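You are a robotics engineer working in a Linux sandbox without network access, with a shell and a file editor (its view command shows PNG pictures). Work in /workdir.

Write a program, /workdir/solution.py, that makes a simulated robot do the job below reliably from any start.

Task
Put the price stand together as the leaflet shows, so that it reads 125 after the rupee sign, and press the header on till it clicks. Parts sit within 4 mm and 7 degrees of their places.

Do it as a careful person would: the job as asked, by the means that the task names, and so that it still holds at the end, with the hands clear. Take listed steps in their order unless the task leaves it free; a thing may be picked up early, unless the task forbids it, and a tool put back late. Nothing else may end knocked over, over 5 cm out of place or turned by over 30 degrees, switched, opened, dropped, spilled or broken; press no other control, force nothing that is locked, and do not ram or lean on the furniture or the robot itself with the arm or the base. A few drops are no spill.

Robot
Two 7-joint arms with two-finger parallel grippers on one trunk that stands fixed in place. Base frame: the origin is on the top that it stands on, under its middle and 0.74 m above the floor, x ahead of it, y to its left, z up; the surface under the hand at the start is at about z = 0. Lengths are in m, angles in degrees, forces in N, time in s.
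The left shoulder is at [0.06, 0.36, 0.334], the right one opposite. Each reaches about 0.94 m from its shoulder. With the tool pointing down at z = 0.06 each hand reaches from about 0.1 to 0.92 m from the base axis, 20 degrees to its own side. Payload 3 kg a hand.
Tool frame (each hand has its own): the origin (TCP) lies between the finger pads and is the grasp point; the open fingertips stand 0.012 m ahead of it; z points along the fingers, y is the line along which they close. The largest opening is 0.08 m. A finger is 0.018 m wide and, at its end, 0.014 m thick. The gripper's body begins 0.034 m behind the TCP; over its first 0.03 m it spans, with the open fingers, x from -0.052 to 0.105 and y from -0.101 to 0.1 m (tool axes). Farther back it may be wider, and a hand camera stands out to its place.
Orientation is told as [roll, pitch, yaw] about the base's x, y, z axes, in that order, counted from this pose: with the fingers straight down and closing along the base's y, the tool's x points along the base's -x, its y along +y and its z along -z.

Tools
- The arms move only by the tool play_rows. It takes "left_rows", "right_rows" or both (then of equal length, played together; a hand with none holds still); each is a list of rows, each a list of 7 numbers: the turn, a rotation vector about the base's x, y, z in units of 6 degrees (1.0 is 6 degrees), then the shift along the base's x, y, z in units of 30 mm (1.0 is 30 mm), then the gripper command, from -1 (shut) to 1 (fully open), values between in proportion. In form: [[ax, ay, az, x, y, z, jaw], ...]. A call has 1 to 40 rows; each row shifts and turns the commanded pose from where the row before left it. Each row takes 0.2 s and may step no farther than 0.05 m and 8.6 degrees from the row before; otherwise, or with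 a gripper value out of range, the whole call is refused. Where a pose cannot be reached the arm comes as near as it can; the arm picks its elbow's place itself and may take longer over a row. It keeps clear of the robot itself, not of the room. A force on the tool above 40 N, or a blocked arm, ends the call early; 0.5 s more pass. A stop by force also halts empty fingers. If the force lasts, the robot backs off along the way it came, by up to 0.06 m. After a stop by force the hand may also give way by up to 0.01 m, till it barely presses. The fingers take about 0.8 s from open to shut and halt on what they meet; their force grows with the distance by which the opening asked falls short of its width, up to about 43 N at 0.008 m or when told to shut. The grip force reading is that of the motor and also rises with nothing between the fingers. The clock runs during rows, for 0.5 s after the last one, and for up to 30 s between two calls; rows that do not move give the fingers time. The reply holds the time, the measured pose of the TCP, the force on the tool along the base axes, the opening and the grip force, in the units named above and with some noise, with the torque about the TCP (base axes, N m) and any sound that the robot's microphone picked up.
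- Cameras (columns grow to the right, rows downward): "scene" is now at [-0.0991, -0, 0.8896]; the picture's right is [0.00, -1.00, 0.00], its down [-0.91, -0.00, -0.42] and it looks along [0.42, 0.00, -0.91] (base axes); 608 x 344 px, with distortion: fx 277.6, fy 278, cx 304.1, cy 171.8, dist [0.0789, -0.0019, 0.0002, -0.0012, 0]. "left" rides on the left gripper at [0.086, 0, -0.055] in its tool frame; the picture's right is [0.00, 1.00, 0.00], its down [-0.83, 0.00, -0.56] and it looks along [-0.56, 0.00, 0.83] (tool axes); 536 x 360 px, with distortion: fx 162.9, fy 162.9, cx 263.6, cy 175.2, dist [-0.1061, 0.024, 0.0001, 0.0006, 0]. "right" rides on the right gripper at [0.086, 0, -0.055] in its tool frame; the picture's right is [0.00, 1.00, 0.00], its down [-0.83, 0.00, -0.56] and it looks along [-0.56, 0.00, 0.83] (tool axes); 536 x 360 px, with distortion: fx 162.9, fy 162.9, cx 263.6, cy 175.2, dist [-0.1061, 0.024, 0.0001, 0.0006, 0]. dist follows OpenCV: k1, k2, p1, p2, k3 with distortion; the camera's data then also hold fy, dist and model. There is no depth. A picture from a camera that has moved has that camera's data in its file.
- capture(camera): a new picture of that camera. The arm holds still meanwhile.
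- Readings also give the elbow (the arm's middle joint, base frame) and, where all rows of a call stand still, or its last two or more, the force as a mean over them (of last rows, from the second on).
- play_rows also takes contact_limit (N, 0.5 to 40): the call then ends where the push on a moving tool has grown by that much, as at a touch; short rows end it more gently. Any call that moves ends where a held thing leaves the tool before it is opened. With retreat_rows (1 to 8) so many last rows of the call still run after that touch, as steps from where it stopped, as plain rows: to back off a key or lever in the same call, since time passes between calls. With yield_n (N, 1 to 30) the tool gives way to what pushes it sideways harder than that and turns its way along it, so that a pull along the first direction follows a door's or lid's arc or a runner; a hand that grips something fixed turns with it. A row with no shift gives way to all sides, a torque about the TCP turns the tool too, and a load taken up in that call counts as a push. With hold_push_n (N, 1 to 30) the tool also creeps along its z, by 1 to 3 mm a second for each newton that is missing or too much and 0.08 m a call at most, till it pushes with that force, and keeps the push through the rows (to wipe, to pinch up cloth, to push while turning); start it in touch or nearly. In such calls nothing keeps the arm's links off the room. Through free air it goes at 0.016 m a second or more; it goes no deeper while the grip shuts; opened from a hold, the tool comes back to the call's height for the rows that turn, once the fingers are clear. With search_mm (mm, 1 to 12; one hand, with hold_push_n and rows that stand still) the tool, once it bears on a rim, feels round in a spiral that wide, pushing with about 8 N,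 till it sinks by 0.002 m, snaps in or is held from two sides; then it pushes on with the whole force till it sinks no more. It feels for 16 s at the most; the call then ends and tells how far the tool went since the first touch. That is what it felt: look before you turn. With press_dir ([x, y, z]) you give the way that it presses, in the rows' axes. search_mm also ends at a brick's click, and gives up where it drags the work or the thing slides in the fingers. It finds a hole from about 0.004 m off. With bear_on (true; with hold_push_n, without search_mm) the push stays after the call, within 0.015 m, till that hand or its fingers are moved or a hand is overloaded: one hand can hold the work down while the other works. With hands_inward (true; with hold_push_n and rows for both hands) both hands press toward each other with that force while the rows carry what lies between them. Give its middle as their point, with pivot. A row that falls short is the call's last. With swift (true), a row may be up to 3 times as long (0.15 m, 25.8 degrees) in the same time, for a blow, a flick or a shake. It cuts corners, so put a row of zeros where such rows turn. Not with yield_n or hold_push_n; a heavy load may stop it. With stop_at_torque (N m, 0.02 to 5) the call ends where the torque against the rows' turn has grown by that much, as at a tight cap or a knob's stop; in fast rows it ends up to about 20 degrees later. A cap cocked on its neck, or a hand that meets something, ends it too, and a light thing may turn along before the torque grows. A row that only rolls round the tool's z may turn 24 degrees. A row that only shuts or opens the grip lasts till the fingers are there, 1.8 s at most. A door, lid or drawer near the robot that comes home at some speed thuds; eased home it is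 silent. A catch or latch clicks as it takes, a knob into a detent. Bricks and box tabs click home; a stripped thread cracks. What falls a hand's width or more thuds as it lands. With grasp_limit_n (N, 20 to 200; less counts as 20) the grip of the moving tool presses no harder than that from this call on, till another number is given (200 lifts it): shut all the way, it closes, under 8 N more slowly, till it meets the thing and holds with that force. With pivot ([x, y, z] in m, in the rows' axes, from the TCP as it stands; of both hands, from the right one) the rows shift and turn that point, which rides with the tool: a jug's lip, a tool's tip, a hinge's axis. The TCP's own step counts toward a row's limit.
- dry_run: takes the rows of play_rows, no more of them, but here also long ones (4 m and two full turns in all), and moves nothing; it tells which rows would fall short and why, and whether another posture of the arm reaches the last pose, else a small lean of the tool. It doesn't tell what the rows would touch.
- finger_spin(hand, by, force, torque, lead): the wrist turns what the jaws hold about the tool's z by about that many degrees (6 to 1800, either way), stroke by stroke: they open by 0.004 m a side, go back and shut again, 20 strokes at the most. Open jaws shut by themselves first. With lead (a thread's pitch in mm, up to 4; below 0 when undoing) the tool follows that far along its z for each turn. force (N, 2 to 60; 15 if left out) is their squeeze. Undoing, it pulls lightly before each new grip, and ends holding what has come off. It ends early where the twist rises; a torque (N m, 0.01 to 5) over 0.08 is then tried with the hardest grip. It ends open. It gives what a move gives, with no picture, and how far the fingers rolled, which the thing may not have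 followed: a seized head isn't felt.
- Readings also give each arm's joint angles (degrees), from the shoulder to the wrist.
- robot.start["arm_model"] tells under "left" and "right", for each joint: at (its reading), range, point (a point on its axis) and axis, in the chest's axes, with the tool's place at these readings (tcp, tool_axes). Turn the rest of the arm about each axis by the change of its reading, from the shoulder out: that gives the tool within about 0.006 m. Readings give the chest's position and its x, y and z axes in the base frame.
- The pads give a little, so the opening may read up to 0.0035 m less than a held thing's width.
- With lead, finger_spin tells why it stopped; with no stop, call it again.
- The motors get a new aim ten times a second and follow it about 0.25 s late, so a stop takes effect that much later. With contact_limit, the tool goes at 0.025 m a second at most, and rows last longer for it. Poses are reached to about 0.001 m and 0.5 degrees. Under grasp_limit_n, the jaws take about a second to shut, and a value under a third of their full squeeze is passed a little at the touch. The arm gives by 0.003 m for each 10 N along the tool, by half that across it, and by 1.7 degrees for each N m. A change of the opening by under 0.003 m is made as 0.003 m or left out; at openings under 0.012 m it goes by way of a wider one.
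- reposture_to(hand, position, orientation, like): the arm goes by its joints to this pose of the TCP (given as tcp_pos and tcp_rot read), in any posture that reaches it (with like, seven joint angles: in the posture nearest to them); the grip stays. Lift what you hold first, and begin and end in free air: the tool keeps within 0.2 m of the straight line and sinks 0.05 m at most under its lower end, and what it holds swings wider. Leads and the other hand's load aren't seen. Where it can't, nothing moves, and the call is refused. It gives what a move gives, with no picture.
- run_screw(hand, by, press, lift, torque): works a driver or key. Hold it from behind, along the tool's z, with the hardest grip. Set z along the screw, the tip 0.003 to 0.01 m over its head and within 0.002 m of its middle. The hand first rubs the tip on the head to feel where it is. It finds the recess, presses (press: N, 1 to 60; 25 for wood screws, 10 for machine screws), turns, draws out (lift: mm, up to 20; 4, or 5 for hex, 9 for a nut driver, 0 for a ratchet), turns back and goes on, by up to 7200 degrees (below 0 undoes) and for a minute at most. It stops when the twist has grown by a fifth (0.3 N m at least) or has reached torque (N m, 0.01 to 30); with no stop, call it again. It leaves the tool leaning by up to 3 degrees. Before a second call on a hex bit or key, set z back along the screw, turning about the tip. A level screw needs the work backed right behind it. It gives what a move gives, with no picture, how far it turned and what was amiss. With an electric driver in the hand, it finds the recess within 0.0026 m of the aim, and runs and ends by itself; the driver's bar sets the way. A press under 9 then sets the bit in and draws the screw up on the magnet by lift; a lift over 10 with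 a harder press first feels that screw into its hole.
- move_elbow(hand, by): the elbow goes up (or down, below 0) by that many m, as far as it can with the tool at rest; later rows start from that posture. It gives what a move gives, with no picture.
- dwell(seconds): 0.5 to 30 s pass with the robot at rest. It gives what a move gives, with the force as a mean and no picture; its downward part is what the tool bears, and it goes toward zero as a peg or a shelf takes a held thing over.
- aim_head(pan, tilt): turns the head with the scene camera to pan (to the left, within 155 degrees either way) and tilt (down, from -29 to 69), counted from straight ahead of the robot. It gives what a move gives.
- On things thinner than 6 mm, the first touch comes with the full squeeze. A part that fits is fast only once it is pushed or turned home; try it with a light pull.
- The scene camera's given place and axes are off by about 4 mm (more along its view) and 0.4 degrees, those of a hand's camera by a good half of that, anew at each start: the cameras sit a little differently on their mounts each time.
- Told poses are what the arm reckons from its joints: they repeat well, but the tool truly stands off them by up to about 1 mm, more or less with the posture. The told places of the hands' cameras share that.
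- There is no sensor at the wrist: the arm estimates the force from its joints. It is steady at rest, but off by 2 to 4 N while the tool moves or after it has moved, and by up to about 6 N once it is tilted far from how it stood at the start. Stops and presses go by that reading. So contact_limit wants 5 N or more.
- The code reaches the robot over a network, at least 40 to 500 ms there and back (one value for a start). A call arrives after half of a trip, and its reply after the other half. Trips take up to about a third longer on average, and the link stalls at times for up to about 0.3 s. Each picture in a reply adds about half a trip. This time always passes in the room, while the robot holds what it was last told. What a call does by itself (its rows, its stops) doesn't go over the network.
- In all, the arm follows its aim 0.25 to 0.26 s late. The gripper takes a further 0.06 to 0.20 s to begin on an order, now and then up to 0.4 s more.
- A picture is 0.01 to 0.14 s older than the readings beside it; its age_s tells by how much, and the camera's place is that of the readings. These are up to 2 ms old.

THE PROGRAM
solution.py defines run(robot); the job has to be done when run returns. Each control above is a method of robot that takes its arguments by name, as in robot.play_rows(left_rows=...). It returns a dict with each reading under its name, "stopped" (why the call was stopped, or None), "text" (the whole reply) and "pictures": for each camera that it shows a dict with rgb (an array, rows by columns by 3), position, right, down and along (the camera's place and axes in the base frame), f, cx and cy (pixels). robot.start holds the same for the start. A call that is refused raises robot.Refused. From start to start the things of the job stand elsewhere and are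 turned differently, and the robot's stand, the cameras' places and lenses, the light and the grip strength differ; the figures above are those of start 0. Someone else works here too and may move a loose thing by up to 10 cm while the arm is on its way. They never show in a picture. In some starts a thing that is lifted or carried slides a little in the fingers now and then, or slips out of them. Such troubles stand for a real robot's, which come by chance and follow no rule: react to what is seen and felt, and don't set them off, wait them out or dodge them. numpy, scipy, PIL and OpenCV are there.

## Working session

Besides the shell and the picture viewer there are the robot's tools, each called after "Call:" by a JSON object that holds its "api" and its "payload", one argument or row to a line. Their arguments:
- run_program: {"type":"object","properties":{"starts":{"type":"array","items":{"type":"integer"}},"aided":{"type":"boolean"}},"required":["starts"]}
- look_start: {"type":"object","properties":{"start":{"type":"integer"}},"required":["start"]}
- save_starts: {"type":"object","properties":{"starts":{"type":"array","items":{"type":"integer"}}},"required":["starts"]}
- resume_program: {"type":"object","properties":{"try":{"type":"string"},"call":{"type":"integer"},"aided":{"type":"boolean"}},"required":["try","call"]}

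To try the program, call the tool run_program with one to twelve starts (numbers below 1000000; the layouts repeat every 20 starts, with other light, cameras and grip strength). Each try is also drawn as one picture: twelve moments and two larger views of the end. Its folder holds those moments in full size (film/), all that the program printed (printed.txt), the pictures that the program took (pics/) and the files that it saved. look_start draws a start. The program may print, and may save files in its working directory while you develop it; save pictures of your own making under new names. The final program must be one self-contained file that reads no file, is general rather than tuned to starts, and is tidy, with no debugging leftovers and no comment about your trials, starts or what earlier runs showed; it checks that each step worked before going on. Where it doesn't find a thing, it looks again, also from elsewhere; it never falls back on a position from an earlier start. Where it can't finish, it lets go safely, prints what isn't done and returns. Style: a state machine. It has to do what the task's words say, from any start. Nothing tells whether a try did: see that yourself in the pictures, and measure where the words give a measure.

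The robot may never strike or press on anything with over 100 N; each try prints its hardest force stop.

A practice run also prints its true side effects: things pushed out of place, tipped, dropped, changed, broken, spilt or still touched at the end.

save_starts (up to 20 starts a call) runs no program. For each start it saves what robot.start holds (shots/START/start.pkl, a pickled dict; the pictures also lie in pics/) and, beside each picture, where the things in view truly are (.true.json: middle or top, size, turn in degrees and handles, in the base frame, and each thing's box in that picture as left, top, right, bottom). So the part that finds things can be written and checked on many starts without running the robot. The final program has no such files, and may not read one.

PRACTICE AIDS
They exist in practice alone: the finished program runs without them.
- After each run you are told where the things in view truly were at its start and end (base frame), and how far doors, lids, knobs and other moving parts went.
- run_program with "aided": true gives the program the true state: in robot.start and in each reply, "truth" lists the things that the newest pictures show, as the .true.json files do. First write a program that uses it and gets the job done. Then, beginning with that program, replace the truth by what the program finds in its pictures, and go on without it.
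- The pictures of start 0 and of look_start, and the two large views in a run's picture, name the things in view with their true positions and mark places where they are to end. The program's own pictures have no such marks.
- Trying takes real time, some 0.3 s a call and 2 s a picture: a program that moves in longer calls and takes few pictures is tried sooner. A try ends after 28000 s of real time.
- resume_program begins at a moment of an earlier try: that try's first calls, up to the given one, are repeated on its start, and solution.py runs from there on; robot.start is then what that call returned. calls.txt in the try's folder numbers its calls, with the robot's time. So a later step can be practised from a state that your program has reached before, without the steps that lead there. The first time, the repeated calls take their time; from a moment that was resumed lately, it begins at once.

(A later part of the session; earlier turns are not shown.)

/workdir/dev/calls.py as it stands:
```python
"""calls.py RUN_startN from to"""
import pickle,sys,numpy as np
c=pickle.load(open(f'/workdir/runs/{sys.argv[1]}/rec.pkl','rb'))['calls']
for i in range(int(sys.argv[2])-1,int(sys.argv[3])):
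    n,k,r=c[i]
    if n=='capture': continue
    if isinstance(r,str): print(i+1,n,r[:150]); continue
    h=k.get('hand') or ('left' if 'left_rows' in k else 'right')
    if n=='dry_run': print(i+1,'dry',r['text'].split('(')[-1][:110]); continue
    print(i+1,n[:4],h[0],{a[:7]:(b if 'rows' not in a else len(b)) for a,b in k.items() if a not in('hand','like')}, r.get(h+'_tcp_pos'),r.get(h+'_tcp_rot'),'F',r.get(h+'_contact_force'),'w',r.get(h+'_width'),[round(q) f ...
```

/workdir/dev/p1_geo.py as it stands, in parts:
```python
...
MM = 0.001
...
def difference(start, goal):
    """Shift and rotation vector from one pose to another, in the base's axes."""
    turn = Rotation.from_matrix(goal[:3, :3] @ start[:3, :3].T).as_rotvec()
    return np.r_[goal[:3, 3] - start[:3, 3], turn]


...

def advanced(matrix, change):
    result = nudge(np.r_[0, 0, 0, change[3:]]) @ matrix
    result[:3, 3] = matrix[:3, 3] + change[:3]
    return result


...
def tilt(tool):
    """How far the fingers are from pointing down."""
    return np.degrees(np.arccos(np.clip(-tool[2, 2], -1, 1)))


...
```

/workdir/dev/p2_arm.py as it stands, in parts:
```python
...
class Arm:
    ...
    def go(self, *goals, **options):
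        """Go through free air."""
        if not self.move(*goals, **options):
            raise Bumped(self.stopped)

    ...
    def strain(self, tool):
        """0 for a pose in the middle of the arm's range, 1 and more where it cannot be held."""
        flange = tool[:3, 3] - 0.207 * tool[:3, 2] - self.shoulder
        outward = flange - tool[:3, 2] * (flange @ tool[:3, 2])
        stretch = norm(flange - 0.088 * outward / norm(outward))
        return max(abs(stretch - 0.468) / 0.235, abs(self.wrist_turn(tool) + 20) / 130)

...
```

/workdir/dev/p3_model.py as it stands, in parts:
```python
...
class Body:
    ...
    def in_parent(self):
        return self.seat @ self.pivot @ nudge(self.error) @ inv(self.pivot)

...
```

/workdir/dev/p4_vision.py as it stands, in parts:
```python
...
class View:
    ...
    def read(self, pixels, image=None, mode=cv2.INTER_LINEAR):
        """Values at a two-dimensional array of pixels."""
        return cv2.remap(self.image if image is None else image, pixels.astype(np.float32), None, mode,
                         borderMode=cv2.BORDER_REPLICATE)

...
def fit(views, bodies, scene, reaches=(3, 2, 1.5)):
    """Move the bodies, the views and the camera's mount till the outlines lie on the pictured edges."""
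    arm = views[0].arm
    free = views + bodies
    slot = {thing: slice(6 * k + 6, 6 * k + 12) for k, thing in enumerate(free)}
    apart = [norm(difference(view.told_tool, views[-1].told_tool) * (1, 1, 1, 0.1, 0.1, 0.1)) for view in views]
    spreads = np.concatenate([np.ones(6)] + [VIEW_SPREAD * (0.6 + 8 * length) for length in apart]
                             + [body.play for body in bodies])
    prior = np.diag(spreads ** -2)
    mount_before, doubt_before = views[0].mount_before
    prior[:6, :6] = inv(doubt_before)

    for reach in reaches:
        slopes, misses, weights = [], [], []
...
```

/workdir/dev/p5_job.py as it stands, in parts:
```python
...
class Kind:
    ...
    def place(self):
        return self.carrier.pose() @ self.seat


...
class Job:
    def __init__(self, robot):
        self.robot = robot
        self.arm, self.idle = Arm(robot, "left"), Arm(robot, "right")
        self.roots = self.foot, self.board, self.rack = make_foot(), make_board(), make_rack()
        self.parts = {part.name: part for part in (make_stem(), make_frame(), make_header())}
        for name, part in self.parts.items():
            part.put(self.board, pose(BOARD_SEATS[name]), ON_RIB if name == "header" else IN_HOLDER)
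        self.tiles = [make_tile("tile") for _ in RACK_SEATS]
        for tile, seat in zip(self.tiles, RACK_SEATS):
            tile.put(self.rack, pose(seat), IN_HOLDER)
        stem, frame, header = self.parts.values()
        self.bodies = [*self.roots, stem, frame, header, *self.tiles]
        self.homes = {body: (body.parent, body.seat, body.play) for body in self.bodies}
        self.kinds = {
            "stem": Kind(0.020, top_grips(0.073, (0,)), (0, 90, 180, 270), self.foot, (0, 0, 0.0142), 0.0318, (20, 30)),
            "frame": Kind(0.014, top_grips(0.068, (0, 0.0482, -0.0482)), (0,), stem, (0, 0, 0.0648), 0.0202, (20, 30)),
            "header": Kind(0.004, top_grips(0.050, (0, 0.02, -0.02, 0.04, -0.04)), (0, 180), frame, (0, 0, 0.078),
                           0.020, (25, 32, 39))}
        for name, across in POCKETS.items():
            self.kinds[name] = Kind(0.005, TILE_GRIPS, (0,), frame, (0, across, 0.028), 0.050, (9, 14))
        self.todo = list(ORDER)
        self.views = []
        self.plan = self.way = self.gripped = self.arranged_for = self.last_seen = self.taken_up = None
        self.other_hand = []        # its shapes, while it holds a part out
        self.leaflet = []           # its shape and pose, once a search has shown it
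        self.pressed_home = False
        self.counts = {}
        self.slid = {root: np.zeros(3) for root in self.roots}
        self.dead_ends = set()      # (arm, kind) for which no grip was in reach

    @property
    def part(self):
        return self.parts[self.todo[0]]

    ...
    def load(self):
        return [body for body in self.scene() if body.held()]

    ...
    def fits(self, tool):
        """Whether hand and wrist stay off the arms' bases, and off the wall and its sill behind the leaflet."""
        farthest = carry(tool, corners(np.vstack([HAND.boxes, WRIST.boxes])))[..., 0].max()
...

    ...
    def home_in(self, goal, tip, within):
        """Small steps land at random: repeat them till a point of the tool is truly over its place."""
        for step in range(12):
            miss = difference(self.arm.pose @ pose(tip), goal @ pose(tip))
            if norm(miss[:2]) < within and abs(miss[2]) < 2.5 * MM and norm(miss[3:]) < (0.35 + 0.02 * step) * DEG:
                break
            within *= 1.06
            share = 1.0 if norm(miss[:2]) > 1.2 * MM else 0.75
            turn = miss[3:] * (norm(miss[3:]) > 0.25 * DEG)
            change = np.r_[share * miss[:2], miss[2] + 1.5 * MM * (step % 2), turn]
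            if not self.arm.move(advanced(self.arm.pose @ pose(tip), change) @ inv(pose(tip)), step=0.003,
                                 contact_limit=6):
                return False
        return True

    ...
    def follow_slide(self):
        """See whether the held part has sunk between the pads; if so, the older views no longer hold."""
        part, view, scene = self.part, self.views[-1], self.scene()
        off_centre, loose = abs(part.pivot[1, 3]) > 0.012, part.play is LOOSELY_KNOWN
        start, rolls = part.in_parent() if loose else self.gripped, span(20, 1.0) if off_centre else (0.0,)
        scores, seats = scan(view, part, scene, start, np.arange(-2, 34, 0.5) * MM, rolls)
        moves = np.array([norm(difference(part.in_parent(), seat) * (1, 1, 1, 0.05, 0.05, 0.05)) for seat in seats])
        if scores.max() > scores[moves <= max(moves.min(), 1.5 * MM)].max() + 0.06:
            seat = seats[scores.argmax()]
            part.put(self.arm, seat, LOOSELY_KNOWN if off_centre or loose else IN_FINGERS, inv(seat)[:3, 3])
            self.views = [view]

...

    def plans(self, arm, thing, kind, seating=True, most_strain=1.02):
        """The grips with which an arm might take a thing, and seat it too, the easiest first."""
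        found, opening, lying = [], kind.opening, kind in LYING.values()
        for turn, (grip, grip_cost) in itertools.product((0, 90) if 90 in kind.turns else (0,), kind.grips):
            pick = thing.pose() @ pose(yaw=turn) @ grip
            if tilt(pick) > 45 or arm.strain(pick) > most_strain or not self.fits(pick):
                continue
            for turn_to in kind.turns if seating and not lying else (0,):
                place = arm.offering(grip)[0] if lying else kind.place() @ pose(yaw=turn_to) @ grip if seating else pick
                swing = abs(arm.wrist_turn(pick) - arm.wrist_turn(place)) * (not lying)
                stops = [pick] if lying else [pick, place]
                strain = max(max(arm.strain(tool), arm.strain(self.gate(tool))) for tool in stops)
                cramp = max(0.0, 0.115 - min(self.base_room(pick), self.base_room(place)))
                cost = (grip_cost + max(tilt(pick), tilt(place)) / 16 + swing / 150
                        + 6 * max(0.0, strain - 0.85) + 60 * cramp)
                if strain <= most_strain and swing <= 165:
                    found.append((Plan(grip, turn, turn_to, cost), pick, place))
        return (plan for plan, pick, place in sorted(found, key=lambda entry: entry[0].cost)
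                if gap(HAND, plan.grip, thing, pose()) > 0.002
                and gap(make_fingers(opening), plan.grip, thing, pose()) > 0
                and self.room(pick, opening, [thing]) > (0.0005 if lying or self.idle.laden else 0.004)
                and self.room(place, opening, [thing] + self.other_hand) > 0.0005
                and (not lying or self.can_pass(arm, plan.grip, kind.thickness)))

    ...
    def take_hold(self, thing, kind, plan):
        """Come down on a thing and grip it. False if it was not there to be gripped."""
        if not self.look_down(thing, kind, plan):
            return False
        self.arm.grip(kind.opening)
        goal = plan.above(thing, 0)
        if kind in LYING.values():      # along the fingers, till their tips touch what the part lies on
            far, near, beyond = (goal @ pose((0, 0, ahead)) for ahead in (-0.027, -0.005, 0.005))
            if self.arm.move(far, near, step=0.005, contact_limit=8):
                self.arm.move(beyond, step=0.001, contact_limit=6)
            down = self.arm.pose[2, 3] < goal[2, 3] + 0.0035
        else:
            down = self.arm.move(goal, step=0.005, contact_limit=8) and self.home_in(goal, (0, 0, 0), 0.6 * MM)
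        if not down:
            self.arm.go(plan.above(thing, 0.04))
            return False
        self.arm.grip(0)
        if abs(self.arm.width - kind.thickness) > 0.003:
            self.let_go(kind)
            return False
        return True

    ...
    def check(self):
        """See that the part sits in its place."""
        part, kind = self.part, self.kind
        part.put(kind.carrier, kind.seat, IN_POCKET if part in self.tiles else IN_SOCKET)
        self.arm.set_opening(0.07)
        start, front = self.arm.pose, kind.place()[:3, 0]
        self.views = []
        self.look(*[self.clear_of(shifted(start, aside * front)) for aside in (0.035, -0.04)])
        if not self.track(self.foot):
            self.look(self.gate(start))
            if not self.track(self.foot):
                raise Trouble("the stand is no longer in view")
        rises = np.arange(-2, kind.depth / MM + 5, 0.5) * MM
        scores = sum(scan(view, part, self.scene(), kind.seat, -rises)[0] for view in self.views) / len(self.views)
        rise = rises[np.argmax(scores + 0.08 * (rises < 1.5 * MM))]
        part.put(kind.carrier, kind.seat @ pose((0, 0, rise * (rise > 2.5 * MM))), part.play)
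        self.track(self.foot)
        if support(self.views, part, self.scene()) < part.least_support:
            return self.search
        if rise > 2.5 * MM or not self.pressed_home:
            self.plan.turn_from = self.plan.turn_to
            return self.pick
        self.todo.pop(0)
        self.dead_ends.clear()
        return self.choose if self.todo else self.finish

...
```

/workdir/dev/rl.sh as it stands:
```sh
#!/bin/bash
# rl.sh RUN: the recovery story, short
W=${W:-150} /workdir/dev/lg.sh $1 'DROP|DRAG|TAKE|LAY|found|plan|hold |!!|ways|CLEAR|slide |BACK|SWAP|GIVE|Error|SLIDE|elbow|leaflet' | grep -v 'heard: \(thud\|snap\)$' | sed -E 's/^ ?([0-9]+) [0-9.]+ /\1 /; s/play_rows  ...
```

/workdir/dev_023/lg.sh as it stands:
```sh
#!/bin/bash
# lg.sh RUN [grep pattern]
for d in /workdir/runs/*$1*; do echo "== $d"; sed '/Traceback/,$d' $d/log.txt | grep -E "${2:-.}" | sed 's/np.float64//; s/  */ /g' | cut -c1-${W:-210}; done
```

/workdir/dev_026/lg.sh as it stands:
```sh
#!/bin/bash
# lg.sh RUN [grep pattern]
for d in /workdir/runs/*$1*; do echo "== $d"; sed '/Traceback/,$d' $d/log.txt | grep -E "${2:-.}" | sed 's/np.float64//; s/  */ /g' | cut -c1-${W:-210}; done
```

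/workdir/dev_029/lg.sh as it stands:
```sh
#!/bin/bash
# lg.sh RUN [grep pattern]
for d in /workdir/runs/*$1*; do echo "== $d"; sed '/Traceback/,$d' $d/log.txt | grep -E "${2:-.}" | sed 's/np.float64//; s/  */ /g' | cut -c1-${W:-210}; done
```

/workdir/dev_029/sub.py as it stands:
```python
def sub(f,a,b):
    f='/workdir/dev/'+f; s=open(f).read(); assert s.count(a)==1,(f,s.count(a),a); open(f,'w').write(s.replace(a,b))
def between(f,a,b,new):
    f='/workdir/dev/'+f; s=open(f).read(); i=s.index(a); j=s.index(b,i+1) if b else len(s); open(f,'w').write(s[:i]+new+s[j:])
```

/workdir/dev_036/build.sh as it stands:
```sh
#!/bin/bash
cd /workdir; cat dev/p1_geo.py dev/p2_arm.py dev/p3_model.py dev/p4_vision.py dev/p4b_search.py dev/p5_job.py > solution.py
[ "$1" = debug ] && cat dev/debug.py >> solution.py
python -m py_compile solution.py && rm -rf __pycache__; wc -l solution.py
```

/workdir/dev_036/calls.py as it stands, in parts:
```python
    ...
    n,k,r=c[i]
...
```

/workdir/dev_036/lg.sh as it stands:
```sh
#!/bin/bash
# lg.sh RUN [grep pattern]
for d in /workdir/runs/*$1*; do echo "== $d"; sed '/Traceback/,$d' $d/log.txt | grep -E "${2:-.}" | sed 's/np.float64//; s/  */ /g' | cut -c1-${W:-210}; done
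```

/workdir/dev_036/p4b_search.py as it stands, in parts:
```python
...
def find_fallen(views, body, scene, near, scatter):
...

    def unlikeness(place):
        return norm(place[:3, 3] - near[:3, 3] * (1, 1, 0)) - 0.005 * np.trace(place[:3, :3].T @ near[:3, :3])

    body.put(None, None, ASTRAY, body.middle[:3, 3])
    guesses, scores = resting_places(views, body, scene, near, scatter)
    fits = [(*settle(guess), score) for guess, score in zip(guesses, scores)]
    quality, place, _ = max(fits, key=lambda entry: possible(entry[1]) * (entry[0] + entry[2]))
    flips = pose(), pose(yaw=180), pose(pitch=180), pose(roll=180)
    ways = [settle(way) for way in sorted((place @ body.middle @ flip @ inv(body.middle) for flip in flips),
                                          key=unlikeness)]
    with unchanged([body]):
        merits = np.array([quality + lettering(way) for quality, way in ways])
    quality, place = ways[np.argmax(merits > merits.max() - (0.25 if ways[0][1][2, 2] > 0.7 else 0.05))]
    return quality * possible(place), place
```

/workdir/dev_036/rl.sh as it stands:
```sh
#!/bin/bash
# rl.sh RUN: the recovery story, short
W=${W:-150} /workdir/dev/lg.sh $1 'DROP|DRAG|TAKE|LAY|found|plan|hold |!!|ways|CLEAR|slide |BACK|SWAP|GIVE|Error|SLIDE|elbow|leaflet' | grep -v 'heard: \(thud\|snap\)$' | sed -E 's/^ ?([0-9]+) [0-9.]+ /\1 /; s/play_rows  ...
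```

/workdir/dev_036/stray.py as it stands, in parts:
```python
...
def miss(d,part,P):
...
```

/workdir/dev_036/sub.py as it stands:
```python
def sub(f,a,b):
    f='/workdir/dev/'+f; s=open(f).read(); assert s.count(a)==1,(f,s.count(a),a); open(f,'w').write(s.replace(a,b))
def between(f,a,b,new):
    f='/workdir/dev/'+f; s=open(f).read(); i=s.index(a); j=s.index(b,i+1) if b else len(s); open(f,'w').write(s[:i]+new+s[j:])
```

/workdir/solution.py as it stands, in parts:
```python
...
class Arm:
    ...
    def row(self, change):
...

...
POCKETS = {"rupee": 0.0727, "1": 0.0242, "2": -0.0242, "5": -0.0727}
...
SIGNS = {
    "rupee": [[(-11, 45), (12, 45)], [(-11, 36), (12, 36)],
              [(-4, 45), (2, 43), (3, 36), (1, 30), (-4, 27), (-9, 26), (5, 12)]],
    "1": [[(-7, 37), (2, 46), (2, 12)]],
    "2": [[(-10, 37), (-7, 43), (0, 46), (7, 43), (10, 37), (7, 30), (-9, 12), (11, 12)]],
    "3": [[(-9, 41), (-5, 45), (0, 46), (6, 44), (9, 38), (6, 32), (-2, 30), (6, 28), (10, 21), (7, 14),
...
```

View /workdir/start0/pics/000_scene.png

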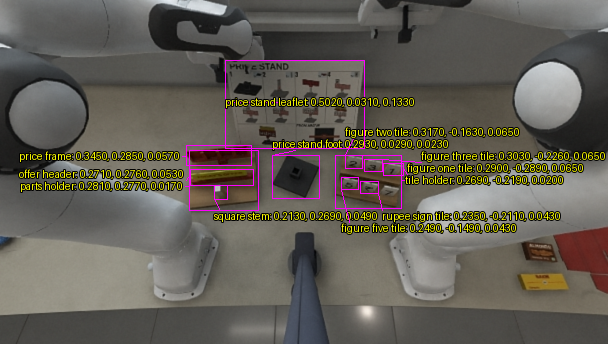

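```bash
cd /workdir; grep -v "track\|meet the other" runs/037_start214/log.txt | sed -n 1,60p | cut -c1-150; python dev/calls.py 037_start214 21 45 q | cut -c1-170; grep -c "meet the other" runs/03[3-7]*/log.txt runs/02[03]*/log.txt runs/015*/log.txt | grep -v ":0"; grep "^ 41" runs/037_start214/log.txt
```

```text
  0    0.0 BEGIN ['stem'] l  
  6   15.5 SURVEY ['stem'] l  
 14   26.8   trial foot 0.24 [-6.1  6.2 -0.1]
 14   26.8   trial foot 0.54 [332.6 364.1  -0.5]
 14   26.8   trial tile holder 0.73 [267.  290.7  -0.2]
 14   26.8   trial tile holder 0.57 [356.4 299.   -1.2]
 14   26.8   trial parts holder 0.62 [377.2 303.5  -0.5]
 14   26.8 CHOOSE ['stem'] l  
 14   26.8 READ_TILES ['stem'] l  
 19   37.7   sign 5 [0.61 0.96]
 19   37.7   sign rupee [0.52 0.93]
 19   37.7   sign 7 [0.61 0.98]
 19   37.7   sign 2 [0.61 0.97]
 19   37.7   sign 3 [0.66 0.97]
 19   37.7   sign 1 [0.5  0.98]
 20   40.6 CHOOSE ['stem'] l  
 20   40.6 ARRANGE ['stem'] l  
 20   40.6   outlook [0.08 0.01 0.56 0.1  0.91 0.63 0.05]
 20   40.6 CHOOSE ['stem'] l  
 20   40.6 SWAP_ARMS ['stem'] l  
 27   64.1 SURVEY ['stem'] r  
 35   75.2 CHOOSE ['stem'] r  
 36   75.2   plan r stem c0.1 [ 0.  0. 73.] y90 l0 90>90
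 36   75.2 PICK ['stem'] r  
 42   82.5   seen look_down stem 0.54 z 6.0
 43   84.9   grip 0.04 0.04 F [ 1.9 -0.5  0.1]
 68  111.0   home_in True [ 12.61  10.94 165.36   0.4    0.1   -0.04] F [ 2.  -0.1  0.2]
 69  112.5   grip 0 0.0 F [ 2.1 -0.1  0.2]
 70  113.9   grip 0.036 0.036 F [ 2.  -0.1  0.2]
 71  115.6 SURVEY ['stem'] r  
 80  132.5 CHOOSE ['stem'] r  
 81  132.5   plan r stem c0.1 [ 0.  0. 73.] y90 l0 90>90
 81  132.5 PICK ['stem'] r  
 87  139.5   seen look_down stem 0.64 z 6.0
 88  141.8   grip 0.04 0.04 F [ 2.3 -1.6 -0.7]
113  232.8   home_in True [ 12.19  10.01 166.66   0.31  -0.29  -0.04] F [ 2.2 -1.7 -0.7]
114  234.2   grip 0 0.0 F [ 2.3 -1.8 -0.8]
115  235.7   grip 0.036 0.036 F [ 2.3 -1.7 -0.7]
116  237.5 SEARCH ['stem'] r  
135  263.1   leaflet (array([ 2., -1.,  0.]), -1)
135  263.1   trial stem 0.76 [-67.9  -0.2   6. ]
135  263.1   found q0.77 [216.  295.7  48.5] tilt 0 up0 truth ([0.216, 0.295, 0.049], 0)
135  263.1 CHOOSE ['stem'] r  
136  263.1   plan r stem c0.1 [ 0.  0. 73.] y90 l0 90>90
136  263.1 PICK ['stem'] r  
142  275.7   seen look_down stem 0.67 z 6.0
143  278.1   grip 0.04 0.04 F [ 0.6  1.3 -1. ]
147  288.9   home_in True [-0.25 -0.01 -0.07 -0.04  0.22 -0.09] F [ 1.  -0.5 -0.4]
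148  290.3   grip 0 0.02 F [ 1.1 -0.5 -0.3]
149  290.3   noted [-0.1  0.6 -0.1 -0.3  0.   0.1] T[-0.  -0.3 -0.6]/0.0/t0 s0.73
150  292.6 CARRY ['stem'] r  h=16.2 F=[ 0.7 -0.8 -2.5] w=20.0 
152  296.9    !! move_elbow {'hand': 'right', 'by': 0.3}  right hand out of reach, approached as far as the arm can: row 1
152  296.9   elbow r [ 0.28 -0.18  0.5 ] [ 0.18 -0.17  0.58]
155  300.2 ALIGN ['stem'] r  h=212.3 F=[ 0.1  1.2 -1.3] w=20.0 
162  308.9 INSERT ['stem'] r  h=38.4 F=[0.  0.  0.1] w=20.0 D [-1.2  0.4  0.2] mount [ 0.05  1.28 -0.75 -0.34  0.07 -0.19]
163  311.1   home_in True [-0.13  0.09 -0.06  0.22 -0.06 -0.  ] F [ 0.9 -0.3 -0.4]
164  313.4   pushed 6 h=30.64 over mouth -1.16 F [0.5 0.5 0.7]
165  318.3    !! play_rows {'hold_push_n': 10, 'search_mm': 3, 'press_dir': [0, 0, -1]} STOP the right tool went since the first touch: [0.0015, -0.00
165  318.3 PRESS ['stem'] r  h=0.3 F=[ 1.2 -1.  -1.1] w=20.0 
166  320.6   pushed 20 h=0.44 over mouth -31.36 F [ 0.4 -0.8 -1.2]
21 play l {'left_ro': 8} [0.1858, 0.001, 0.38] [-0.4, -0.3, -6.5] F [1.5, 0.5, 2.0] w 0.08 [62, -32, 7, 143, 4, 69, 61] 
22 play l {'left_ro': 21} [0.351, 0.6037, 0.3998] [-0.1, 0.3, 40.3] F [1.2, -1.0, 1.8] w 0.08 [17, -48, -44, 138, -31, 82, 29] 
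23 repo l {'positio': [0.18312725159724075, 0.698089343482927, 0.38], 'orienta': [0, 0, 70]} [0.1827, 0.6984, 0.3799] [-0.3, 0.0, 70.0] F [1.8, 0.0, 0.7] w 0.08 [-74, -36
24 repo l {'positio': [-0.25954285041113884, 0.6906963081557795, 0.33], 'orienta': [0, 0, 134]} [-0.2595, 0.6904, 0.3298] [-0.1, -0.1, 133.8] F [1.4, 0.1, 0.2] w 0.08 [-1
25 repo r {'positio': [0.21214257422665178, -0.686470803333194, 0.38], 'orienta': [0, 0, -65]} [0.2119, -0.6867, 0.3803] [0.0, 0.2, -65.1] F [0.8, -0.5, -0.8] w 0.08 [-69
26 repo r {'positio': [0.42, -0.36019999999999996, 0.38], 'orienta': [0, 0, 0]} [0.42, -0.3606, 0.3798] [-0.3, 0.0, 0.2] F [0.4, 0.2, 0.5] w 0.08 [-5, -36, 4, 145, 2, 70,
27 repo r {'positio': [0.3009021032674393, -0.016156141398623425, 0.36], 'orienta': [0, 0, 55]} [0.3003, -0.0157, 0.36] [0.1, 0.0, 55.0] F [0.5, 0.2, -1.4] w 0.08 [53, -2
28 play r {'right_r': 8} [0.3013, 0.0494, 0.3193] [0.0, 0.2, -0.2] F [0.7, -0.1, 0.9] w 0.08 [46, -12, 12, 133, 3, 58, 57] 
30 play r {'right_r': 7} [0.3196, 0.1597, 0.3203] [-0.1, -0.1, 45.4] F [-0.5, -0.4, -1.2] w 0.08 [49, 6, 15, 112, -2, 61, 20] 
32 play r {'right_r': 7} [0.2998, 0.0608, 0.3205] [-0.2, -0.1, 89.9] F [0.9, 1.2, -0.1] w 0.08 [47, -10, 13, 132, 2, 58, -32] 
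34 play r {'right_r': 9} [0.2998, 0.1395, 0.3192] [0.3, 0.0, 150.0] F [1.3, 0.0, 1.6] w 0.08 [50, 2, 14, 118, -1, 60, -85] 
36 dry every row is in reach
37 play r {'right_r': 5} [0.2361, 0.2962, 0.3005] [0.2, -0.3, -177.6] F [1.6, -1.1, -1.2] w 0.06 [50, 28, 31, 88, -15, 68, -99] 
39 play r {'right_r': 5} [0.2286, 0.3064, 0.2459] [-0.2, -0.4, -177.7] F [2.2, -0.2, 0.0] w 0.06 [51, 32, 30, 90, -17, 62, -97] 
41 play r {'right_r': 4} [0.2289, 0.3062, 0.2458] [-0.3, -0.4, -177.7] F [1.8, -0.4, 0.1] w 0.06 [51, 32, 30, 90, -17, 62, -97] 
43 play r {'right_r': 1} [0.2289, 0.3061, 0.2457] [-0.3, -0.4, -177.7] F [1.9, -0.5, 0.1] w 0.04 [51, 32, 30, 90, -17, 62, -97] 
44 play r {'right_r': 34, 'contact': 8} [0.2289, 0.3061, 0.2444] [-0.3, -0.4, -177.7] F [2.0, -0.1, 0.2] w 0.04 [51, 32, 30, 91, -17, 62, -97] 
45 play r {'right_r': 40, 'contact': 6} [0.2289, 0.3061, 0.2445] [-0.3, -0.4, -177.7] F [2.0, 0.0, 0.2] w 0.04 [51, 32, 30, 91, -17, 62, -97] 
runs/033_start140/log.txt:4
runs/033_start142/log.txt:5
runs/033_start143/log.txt:5
runs/033_start145/log.txt:191
runs/033_start146/log.txt:7
runs/034_start142/log.txt:6
runs/034_start145/log.txt:2
runs/034_start149/log.txt:4
runs/034_start155/log.txt:8
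runs/035_start142/log.txt:4
runs/035_start182/log.txt:4
runs/036_start189/log.txt:4
runs/037_start202/log.txt:4
runs/037_start205/log.txt:1
runs/037_start210/log.txt:10
runs/037_start213/log.txt:1
runs/037_start214/log.txt:44
runs/037_start215/log.txt:8
runs/020_start85/log.txt:1
runs/023_start102/log.txt:4
runs/023_start115/log.txt:8
runs/023_start122/log.txt:4
runs/015_start62/log.txt:4
runs/015_start69/log.txt:4
runs/015_start70/log.txt:27
runs/015_start75/log.txt:8
 41   82.5    !! play_rows {}  right hand out of reach, approached as far as the arm can: row 1 (row 1: the arm would meet the other arm; short by 0.033 m and 0.0 degrees)
```

```bash
cd /workdir; grep -H '!! play_rows.*out of reach' runs/0[123]*/log.txt | sed -E 's/runs\///; s/\/log.txt: ?([0-9]+) .*can: / \1 /; s/row [0-9, ]+ \(row [0-9]+: //; s/; short by/ short/; s/ and .*//' | awk '{k=$1; if(!(k in n)){o[++m]=k; f[k]=$0}; n[k]++} END{for(i=1;i<=m;i++) print n[o[i]], f[o[i]]}' | cut -c1-150; python dev/calls.py 037_start214 133 147 q | cut -c1-170; python - <<'EOF'
import pickle
c=pickle.load(open('/workdir/runs/037_start214/rec.pkl','rb'))['calls']
print(c[23][2]['left_joint angles'],c[23][2]['left_elbow']); print(c[35][2]['text']); print(c[38][2]['text'][-700:])
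EOF
```

```text
7 014_start42 25 the arm would meet the robot's body short 0.004 m
1 014_start50 50 the arm would meet the other arm short 0.015 m
88 014_start52 291 joint 4 at its end (1 is at the shoulder) short 0.024 m
1 014_start55 77 the arm would meet the other arm short 0.017 m
3 021_start119 79 joint 2, 7 at its end (1 is at the shoulder) short 0.004 m
8 025_start160 373 the arm would meet the other arm short 0.004 m
4 026_start177 209 the arm would meet the other arm short 0.005 m
4 027_start171 204 the arm would meet the other arm short 0.035 m
3 029_start152 87 the arm would meet the robot's body short 0.003 m
2 033_start140 610 the arm would meet the other arm short 0.014 m
2 033_start142 184 the arm would meet the robot's body short 0.006 m
2 033_start143 86 the arm would meet the other arm short 0.005 m
2 033_start146 350 the arm would meet the other arm short 0.011 m
44 037_start214 39 the arm would meet the other arm short 0.01 m
133 play r {'right_r': 8} [0.2822, 0.3092, 0.1705] [-0.2, -0.1, -153.3] F [0.5, -0.3, -0.4] w 0.08 [34, 50, 50, 86, -41, 63, -114] 
135 play r {'right_r': 4} [0.2826, 0.3086, 0.3004] [-0.2, 0.0, -153.5] F [1.4, -1.3, -1.0] w 0.08 [32, 43, 57, 80, -36, 76, -117] 
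136 dry every row is in reach
137 play r {'right_r': 4} [0.2466, 0.2962, 0.2992] [-0.2, 0.0, -177.6] F [2.9, -0.5, 1.4] w 0.06 [32, 37, 55, 87, -31, 72, -91] 
139 play r {'right_r': 5} [0.2313, 0.3095, 0.2258] [-0.1, 0.0, -177.5] F [1.4, 1.3, -1.7] w 0.06 [36, 43, 51, 89, -35, 65, -88] 
141 play r {'right_r': 4} [0.2319, 0.3097, 0.2245] [0.3, 0.0, -177.6] F [0.6, 1.4, -1.0] w 0.06 [37, 43, 51, 89, -35, 66, -88] 
143 play r {'right_r': 1} [0.2317, 0.3096, 0.2245] [0.3, 0.0, -177.5] F [0.6, 1.3, -1.0] w 0.04 [37, 43, 51, 89, -35, 66, -88] 
144 play r {'right_r': 30, 'contact': 8} [0.2161, 0.2978, 0.0774] [0.3, 0.0, -177.4] F [0.6, -1.6, 0.1] w 0.04 [28, 68, 64, 92, -67, 66, -73] 
145 play r {'right_r': 1, 'contact': 6} [0.2155, 0.2962, 0.0796] [0.2, -0.4, -177.9] F [0.1, -1.3, -0.3] w 0.04 [28, 68, 64, 92, -67, 65, -73] 
146 play r {'right_r': 1, 'contact': 6} [0.217, 0.2961, 0.0805] [0.2, -0.5, -177.9] F [1.2, -1.0, -0.4] w 0.04 [27, 68, 64, 92, -66, 66, -73] 
147 play r {'right_r': 1, 'contact': 6} [0.216, 0.2962, 0.0789] [0.2, -0.5, -177.9] F [1.0, -0.5, -0.4] w 0.04 [28, 68, 64, 92, -67, 65, -73] 
[-129.7, -14.9, -4.2, 135.4, -1.1, 59.4, 0.6] [0.056, 0.3549, 0.6611]
every row is in reach
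: 0.0
left_joint angles: [-129.6, -14.9, -4.3, 135.4, -1.1, 59.4, 0.6]
left_elbow: [0.0559, 0.355, 0.6611]
right_tcp_pos: [0.2286, 0.3064, 0.2459]
right_tcp_rot: [-0.2, -0.4, -177.7]
right_contact_force: [2.2, -0.2, 0.0]
right_moment: [0.1, 0.16, 0.09]
right_width: 0.06
right_grasp_force: 0.1
right_joint angles: [51.3, 32.3, 30.0, 90.5, -17.1, 61.8, -96.7]
right_elbow: [0.1711, -0.155, 0.5631]
right hand out of reach, approached as far as the arm can: row 2 (row 2: the arm would meet the other arm; short by 0.01 m and 0.0 degrees)
right joints allow a turn about the tool's z of: [40.0, 0.0]
chest position: [0.0, -0.0002, 0.3341]
chest axes: [[1.0, 0.0, 0.0], [0.0, 1.0, 0.0], [0.0, 0.0, 1.0]]
```

```bash
cd /workdir; cat > /tmp/e.py <<'EOF'
exec(open('/workdir/dev/sub.py').read())
sub('p5_job.py','''        """Small steps land at random: repeat them till a point of the tool is truly over its place."""''',
'''        """Small steps land at random: repeat them till a point of the tool is over its place. False if it cannot be."""''')
sub('p5_job.py','''                break
            within *= 1.06
''','''                break
            if step and norm(miss[:3]) > 5 * MM:
                return False
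            within *= 1.06
''')
sub('p5_job.py','''        self.dead_ends = set()      # (arm, kind) for which no grip was in reach
''','''        self.dead_ends = set()      # (arm, kind) for which no grip was in reach
        self.failed_grips = []      # (arm, pose) to which the hand did not get down
''')
sub('p5_job.py','''            if tilt(pick) > 45 or arm.strain(pick) > most_strain or not self.fits(pick):
                continue
''','''            if tilt(pick) > 45 or arm.strain(pick) > most_strain or not self.fits(pick) or self.failed(arm, pick):
                continue
''')
sub('p5_job.py','''    def plans(self, arm,''','''    def failed(self, arm, tool):
        return any(other is arm and unlikeness(tool, goal) < 0.005 for other, goal in self.failed_grips)

    def plans(self, arm,''')
sub('p5_job.py','''        if not down:
            self.arm.go(''','''        if not down:
            self.failed_grips.append((self.arm, goal))
            self.arm.go(''')
sub('p5_job.py','''        self.todo.pop(0)
        self.dead_ends.clear()
''','''        self.todo.pop(0)
        self.dead_ends, self.failed_grips = set(), []
''')
sub('p1_geo.py','''def advanced(matrix, change):''','''def unlikeness(start, goal, lever=0.05):
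    """The distance between two poses, with their turn counted at the end of a lever."""
    return norm(difference(start, goal) * (1, 1, 1, lever, lever, lever))


def advanced(matrix, change):''')
sub('p5_job.py','''[norm(difference(part.in_parent(), seat) * (1, 1, 1, 0.05, 0.05, 0.05)) for seat in seats]''','''[unlikeness(part.in_parent(), seat) for seat in seats]''')
sub('p4_vision.py','''[norm(difference(view.told_tool, views[-1].told_tool) * (1, 1, 1, 0.1, 0.1, 0.1)) for view in views]''','''[unlikeness(view.told_tool, views[-1].told_tool, 0.1) for view in views]''')
sub('p4b_search.py','''    def unlikeness(place):''','''    def remoteness(place):''')
sub('p4b_search.py','''key=unlikeness)]''','''key=remoteness)]''')
EOF
python /tmp/e.py; awk 'length>120{print FILENAME": "FNR": "$0}' dev/p[1-5]*.py; dev/build.sh debug
```

```text
1974 solution.py
```

Call:
{"api": "run_program", "payload": {
  "starts": [214,234,225,254],
  "aided": true
}}

```text
start 214: the program ran to its end; ended at 576 s after 359 calls; force stops 0; side effects: none; picture: runs/038_start214/film.png
truly, at the start (base frame, m): price stand foot middle [0.295, 0.051, 0.023], turned -2.0 degrees; square stem middle [0.216, 0.295, 0.049], turned -87.0 degrees; price frame middle [0.349, 0.302, 0.057], turned -87.0 degrees; rupee sign tile middle [0.235, -0.159, 0.043], turned -96.0 degrees; figure one tile middle [0.298, -0.23, 0.065], turned -96.0 degrees; figure two tile middle [0.312, -0.103, 0.065], turned -96.0 degrees; figure five tile middle [0.243, -0.095, 0.043], turned -96.0 degrees; offer header middle [0.274, 0.298, 0.053], turned -87.0 degrees; price stand leaflet middle [0.526, 0.114, 0.133], turned -93.0 degrees; parts holder middle [0.284, 0.298, 0.017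], turned -87.0 degrees; figure three tile middle [0.305, -0.167, 0.065], turned -96.0 degrees; tile holder middle [0.27, -0.163, 0.02], turned -96.0 degrees
truly, at the end (base frame, m): price stand foot middle [0.295, 0.051, 0.023], turned -2.0 degrees; square stem middle [0.295, 0.05, 0.057], turned -92.0 degrees; price frame middle [0.296, 0.051, 0.118], turned -92.0 degrees; rupee sign tile middle [0.298, 0.123, 0.142], turned -92.0 degrees; figure one tile middle [0.297, 0.075, 0.142], turned -92.0 degrees; figure two tile middle [0.295, 0.027, 0.142], turned -92.0 degrees; figure five tile middle [0.293, -0.021, 0.142], turned -92.0 degrees; offer header middle [0.296, 0.051, 0.192], turned -92.0 degrees; figure three tile middle [0.305, -0.167, 0.065], turned -96.0 degrees; price stand leaflet middle [0.526, 0.114, 0.133], turned -93.0 degrees; tile holder middle [0.27, -0.163, 0.02], turned -96.0 degrees; figure seven tile middle [0.228, -0.223, 0.043], turned -96.0 degrees; parts holder middle [0.284, 0.298, 0.017], turned -87.0 degrees
The stand reads: rupee 1 2 5

start 234: the program ran to its end; ended at 610 s after 467 calls; force stops 0; side effects: none; picture: runs/038_start234/film.png
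truly, at the start (base frame, m): price stand foot middle [0.295, 0.05, 0.023], turned -2.0 degrees; square stem middle [0.216, 0.295, 0.049], turned -87.0 degrees; price frame middle [0.349, 0.301, 0.057], turned -87.0 degrees; rupee sign tile middle [0.235, -0.159, 0.043], turned -96.0 degrees; figure one tile middle [0.298, -0.231, 0.065], turned -96.0 degrees; figure two tile middle [0.312, -0.103, 0.065], turned -96.0 degrees; figure five tile middle [0.243, -0.096, 0.043], turned -96.0 degrees; offer header middle [0.274, 0.298, 0.053], turned -87.0 degrees; price stand leaflet middle [0.526, 0.114, 0.133], turned -93.0 degrees; figure three tile middle [0.305, -0.167, 0.065], turned -96.0 degrees; parts holder middle [0.284, 0.298, 0.017], turned -87.0 degrees; tile holder middle [0.27, -0.163, 0.02], turned -96.0 degrees; figure seven tile middle [0.228, -0.223, 0.043], turned -96.0 degrees
truly, at the end (base frame, m): price stand foot middle [0.295, 0.051, 0.023], turned -2.0 degrees; square stem middle [0.295, 0.05, 0.057], turned -92.0 degrees; price frame middle [0.295, 0.051, 0.118], turned -92.0 degrees; rupee sign tile middle [0.299, 0.123, 0.142], turned -92.0 degrees; figure one tile middle [0.297, 0.075, 0.142], turned -92.0 degrees; figure two tile middle [0.295, 0.027, 0.142], turned -92.0 degrees; figure five tile middle [0.293, -0.022, 0.142], turned -92.0 degrees; offer header middle [0.296, 0.051, 0.192], turned -92.0 degrees; figure three tile middle [0.305, -0.167, 0.065], turned -96.0 degrees; price stand leaflet middle [0.526, 0.114, 0.133], turned -93.0 degrees; tile holder middle [0.27, -0.163, 0.02], turned -96.0 degrees; figure seven tile middle [0.228, -0.223, 0.043], turned -96.0 degrees; parts holder middle [0.284, 0.298, 0.017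], turned -87.0 degrees
The stand reads: rupee 1 2 5

start 225: the program ran to its end; ended at 572 s after 499 calls; force stops 0; side effects: none; picture: runs/038_start225/film.png
truly, at the start (base frame, m): price stand foot middle [0.289, 0.06, 0.023], turned 36.0 degrees; square stem middle [0.217, 0.325, 0.049], turned -83.0 degrees; price frame middle [0.349, 0.34, 0.057], turned -83.0 degrees; rupee sign tile middle [0.23, -0.156, 0.043], turned -94.0 degrees; figure one tile middle [0.296, -0.224, 0.065], turned -94.0 degrees; figure two tile middle [0.304, -0.097, 0.065], turned -94.0 degrees; figure five tile middle [0.234, -0.092, 0.043], turned -94.0 degrees; offer header middle [0.275, 0.332, 0.053], turned -83.0 degrees; price stand leaflet middle [0.531, 0.049, 0.133], turned -91.0 degrees; figure three tile middle [0.3, -0.161, 0.065], turned -94.0 degrees; tile holder middle [0.265, -0.158, 0.02], turned -94.0 degrees; parts holder middle [0.285, 0.333, 0.017], turned -83.0 degrees; figure seven tile middle [0.226, -0.22, 0.043], turned -94.0 degrees
truly, at the end (base frame, m): price stand foot middle [0.289, 0.06, 0.023], turned 36.0 degrees; square stem middle [0.289, 0.06, 0.057], turned -143.0 degrees; price frame middle [0.289, 0.06, 0.118], turned -143.0 degrees; rupee sign tile middle [0.347, 0.102, 0.142], turned -143.0 degrees; figure one tile middle [0.308, 0.073, 0.142], turned -143.0 degrees; figure two tile middle [0.27, 0.045, 0.142], turned -143.0 degrees; figure five tile middle [0.231, 0.017, 0.142], turned -143.0 degrees; offer header middle [0.289, 0.06, 0.192], turned -144.0 degrees; parts holder middle [0.285, 0.333, 0.017], turned -83.0 degrees; price stand leaflet middle [0.531, 0.049, 0.133], turned -91.0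 degrees; figure three tile middle [0.3, -0.161, 0.065], turned -94.0 degrees; tile holder middle [0.265, -0.158, 0.02], turned -94.0 degrees; figure seven tile middle [0.226, -0.22, 0.043], turned -94.0 degrees
The stand reads: rupee 1 2 5

start 254: the program ran to its end; ended at 509 s after 347 calls; force stops 0; side effects: none; picture: runs/038_start254/film.png
truly, at the start (base frame, m): price stand foot middle [0.295, 0.05, 0.023], turned -2.0 degrees; square stem middle [0.216, 0.295, 0.049], turned -87.0 degrees; price frame middle [0.349, 0.301, 0.057], turned -87.0 degrees; rupee sign tile middle [0.235, -0.159, 0.043], turned -96.0 degrees; figure one tile middle [0.298, -0.231, 0.065], turned -96.0 degrees; figure two tile middle [0.312, -0.103, 0.065], turned -96.0 degrees; figure five tile middle [0.243, -0.096, 0.043], turned -96.0 degrees; offer header middle [0.274, 0.298, 0.053], turned -87.0 degrees; price stand leaflet middle [0.526, 0.114, 0.133], turned -93.0 degrees; figure three tile middle [0.305, -0.167, 0.065], turned -96.0 degrees; tile holder middle [0.27, -0.163, 0.02], turned -96.0 degrees; figure seven tile middle [0.228, -0.223, 0.043], turned -96.0 degrees; parts holder middle [0.284, 0.298, 0.017], turned -87.0 degrees
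truly, at the end (base frame, m): price stand foot middle [0.295, 0.05, 0.023], turned -2.0 degrees; square stem middle [0.295, 0.05, 0.057], turned -92.0 degrees; price frame middle [0.295, 0.05, 0.118], turned -92.0 degrees; rupee sign tile middle [0.298, 0.122, 0.142], turned -92.0 degrees; figure one tile middle [0.297, 0.074, 0.142], turned -92.0 degrees; figure two tile middle [0.295, 0.026, 0.142], turned -92.0 degrees; figure five tile middle [0.293, -0.023, 0.142], turned -92.0 degrees; offer header middle [0.295, 0.05, 0.192], turned -92.0 degrees; figure three tile middle [0.305, -0.167, 0.065], turned -96.0 degrees; tile holder middle [0.27, -0.163, 0.02], turned -96.0 degrees; price stand leaflet middle [0.526, 0.114, 0.133], turned -93.0 degrees; figure seven tile middle [0.228, -0.223, 0.043], turned -96.0 degrees; parts holder middle [0.284, 0.298, 0.017], turned -87.0 degrees
The stand reads: rupee 1 2 5
```

```bash
cd /workdir; dev/rl.sh 038 2>&1 | grep -v "plan . [125rfh][a-z]* c" | grep -v "SWAP\|heard: snap\|search_mm\|SLIDE\|elbow" | cut -c1-150 | head -50; for d in runs/038_* runs/037_start214 runs/037_start216; do echo "$d $(grep ' INSERT' $d/log.txt | awk '{print $4}' | uniq -c | tr -d "[]'\n")"; done; grep -h "seen look_down stem" runs/03[6-8]*/log.txt | awk '{print $6}' | sort | tr '\n' ' '
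```

```text
== /workdir/runs/038_start214
36 plan r stem c0.1  0. 0. 73. y90 l0 90>90
39 !! {} right: row 2 (row 2: meet the other arm; short by 0.008 m a
41 !! {} right: row 1 (row 1: meet the other arm; short by 0.031 m a
44 !! {contact_limit: 8} right: row 1 (row 1: meet the other arm; 
== /workdir/runs/038_start225
37 plan r stem c0.8  0. 0. 73. y90 l8 90>90
== /workdir/runs/038_start234
36 plan r stem c0.1  0. 0. 73. y90 l0 90>90
== /workdir/runs/038_start254
36 plan r stem c0.1  0. 0. 73. y90 l0 90>90
39 !! {} right: row 3 (row 3: meet the other arm; short by 0.033 m a
41 !! {} right: row 1 (row 1: meet the other arm; short by 0.031 m a
44 !! {contact_limit: 8} right: row 1 (row 1: meet the other arm; 
47 !! {} right: row 1 (row 1: meet the other arm; short by 0.029 m a
57 plan r stem c0.6  0. 0. 73. y90 l8 90>90
runs/038_start214       1 stem      2 frame      1 rupee      1 1      2 2      1 5      1 header
runs/038_start225       1 stem      1 frame      5 rupee      1 1      5 2      2 5      1 header
runs/038_start234       1 stem      1 frame      1 rupee      1 1      3 2      7 5      1 header
runs/038_start254       1 stem      1 frame      1 rupee      1 1      1 2      1 5      1 header
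runs/037_start214       1 stem      1 frame      1 rupee      1 1      1 2      1 5      1 header
runs/037_start216       1 stem      1 frame      2 rupee      1 1      1 2      1 5      1 header
0.40 0.43 0.51 0.54 0.62 0.62 0.63 0.64 0.65 0.67 0.68 0.68 0.71 0.73 0.74 0.74 0.74 0.75 0.75 0.76 0.77 0.77 0.78 0.81 0.87 0.88 
```

```bash
cd /workdir; cat > dev/moved.py <<'EOF'
import pickle,glob,sys,numpy as np,re
n=0
for f in sorted(sum((glob.glob(f'/workdir/runs/{r}_*/rec.pkl') for r in sys.argv[1:]),[])):
    d=pickle.load(open(f,'rb')); c=d['calls']; log=open(f[:-7]+'log.txt').read().splitlines(); n+=1
    slides=[int(l.split()[0]) for l in log if '  slide ' in l and 'True [ 0. 0. 0.]' not in l and not l.endswith('[0. 0. 0.]')]
    states=[(int(l.split()[0]),' '.join(l.split()[2:4])) for l in log if re.match(r' *\d+ +[\d.]+ [A-Z_]+ \[',l)]
    last={}
    for i,(nm,k,r) in enumerate(c):
        if nm=='capture' and r.get('truth'):
            t=r['truth']
            for x in (t['things'] if isinstance(t,dict) else t):
                if x['name'] in('price stand foot','parts holder','tile holder','price stand leaflet'):
                    p=np.array(x['centre']); o=last.get(x['name'])
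                    if o and np.linalg.norm(p-o[1])>0.012 and not any(o[0]<=s<=i+1 for s in slides):
                        print(f.split('/')[-2],i+1,x['name'],((p-o[1])[:2]*1e3).round(),x['yaw']-o[2],[s for k,s in states if k<=i][-1])
                    last[x['name']]=(i,p,x['yaw'])
print(n,'runs')
EOF
python dev/moved.py 014 015 020 023 033 034 035 036 037 038
```

```text
014_start42 78 parts holder [20.  0.] 1.0 MAKE_ROOM ['stem']
014_start42 352 tile holder [17.  0.] 0.0 MAKE_ROOM ['2']
014_start42 399 tile holder [18.  0.] -1.0 MAKE_ROOM ['5']
014_start50 38 parts holder [19. -1.] 0.0 MAKE_ROOM ['stem']
014_start52 253 price stand foot [-28.  25.] 0.0 ALIGN ['1']
014_start52 266 price stand foot [-18.  16.] 2.0 ALIGN ['1']
014_start52 279 price stand foot [-18.  13.] 2.0 ALIGN ['1']
014_start55 42 parts holder [20.  0.] 0.0 MAKE_ROOM ['stem']
014_start55 73 parts holder [20. -1.] 0.0 MAKE_ROOM ['stem']
014_start58 119 tile holder [19.  0.] 0.0 MAKE_ROOM ['rupee']
020_start99 25 price stand foot [-45.   0.] 0.0 ARRANGE ['stem']
020_start99 27 price stand foot [-19.   0.] 0.0 ARRANGE ['stem']
023_start116 25 price stand foot [-33.  35.] 0.0 ARRANGE ['stem']
023_start116 27 price stand foot [-13.  14.] 0.0 ARRANGE ['stem']
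023_start139 25 price stand foot [-75. -12.] 0.0 ARRANGE ['stem']
034_start143 180 price stand leaflet [14. -1.] -3.0 SEARCH ['frame']
035_start142 396 price stand leaflet [75. -1.] 5.0 SEARCH ['header']
037_start208 25 price stand foot [ 7. 50.] 0.0 ARRANGE ['stem']
037_start213 246 parts holder [-17.  -7.] -4.0 SEARCH ['frame']
82 runs
```

```bash
cd /workdir; cat > /tmp/e.py <<'EOF'
exec(open('/workdir/dev/sub.py').read())
between('p5_job.py','''        if scores is not None:
            print("The stand reads''','''

def run(robot)''','''        signs = [list(SIGNS)[row.argmax()] if row.max() > 0.5 else "?" for row in ([] if scores is None else scores)]
        print("Done:" if signs == list(POCKETS) else "Put together, but not confirmed:", "the stand reads", *signs)
''')
EOF
python /tmp/e.py; dev/build.sh; awk 'length>120' solution.py; tail -32 solution.py; grep -n "open(\|pickle\|truth\|print(" solution.py; cp -r dev dev_039; ls runs | sed 's/.*start//' | sort -n | uniq | tail -5
```

```text
1860 solution.py

    def give_up(self):
        if self.other_hand:
            self.lay_back()
        elif self.load():
            self.put_back()
        self.rise()

    def finish(self):
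        """Read the stand from the front, and leave it with the hands clear."""
        self.rise()
        scores = self.signs_on([self.parts[name] for name in POCKETS])
        signs = [list(SIGNS)[row.argmax()] if row.max() > 0.5 else "?" for row in ([] if scores is None else scores)]
        print("Done:" if signs == list(POCKETS) else "Put together, but not confirmed:", "the stand reads", *signs)


def run(robot):
    job = Job(robot)
    state, failed = job.begin, False
    while state:
        try:
            state = state()
        except (Slipped, Bumped, Trouble, robot.Refused) as trouble:
            if failed or not job.todo:
                return
            if isinstance(trouble, Slipped):
                state = job.lost
            elif isinstance(trouble, Bumped):
                state = job.back_off
            else:
                print(f"Not done: {', '.join(job.todo)} ({trouble})")
                state, failed = job.give_up, True
1842:        print("Done:" if signs == list(POCKETS) else "Put together, but not confirmed:", "the stand reads", *signs)
1859:                print(f"Not done: {', '.join(job.todo)} ({trouble})")
218
219
225
234
254
```

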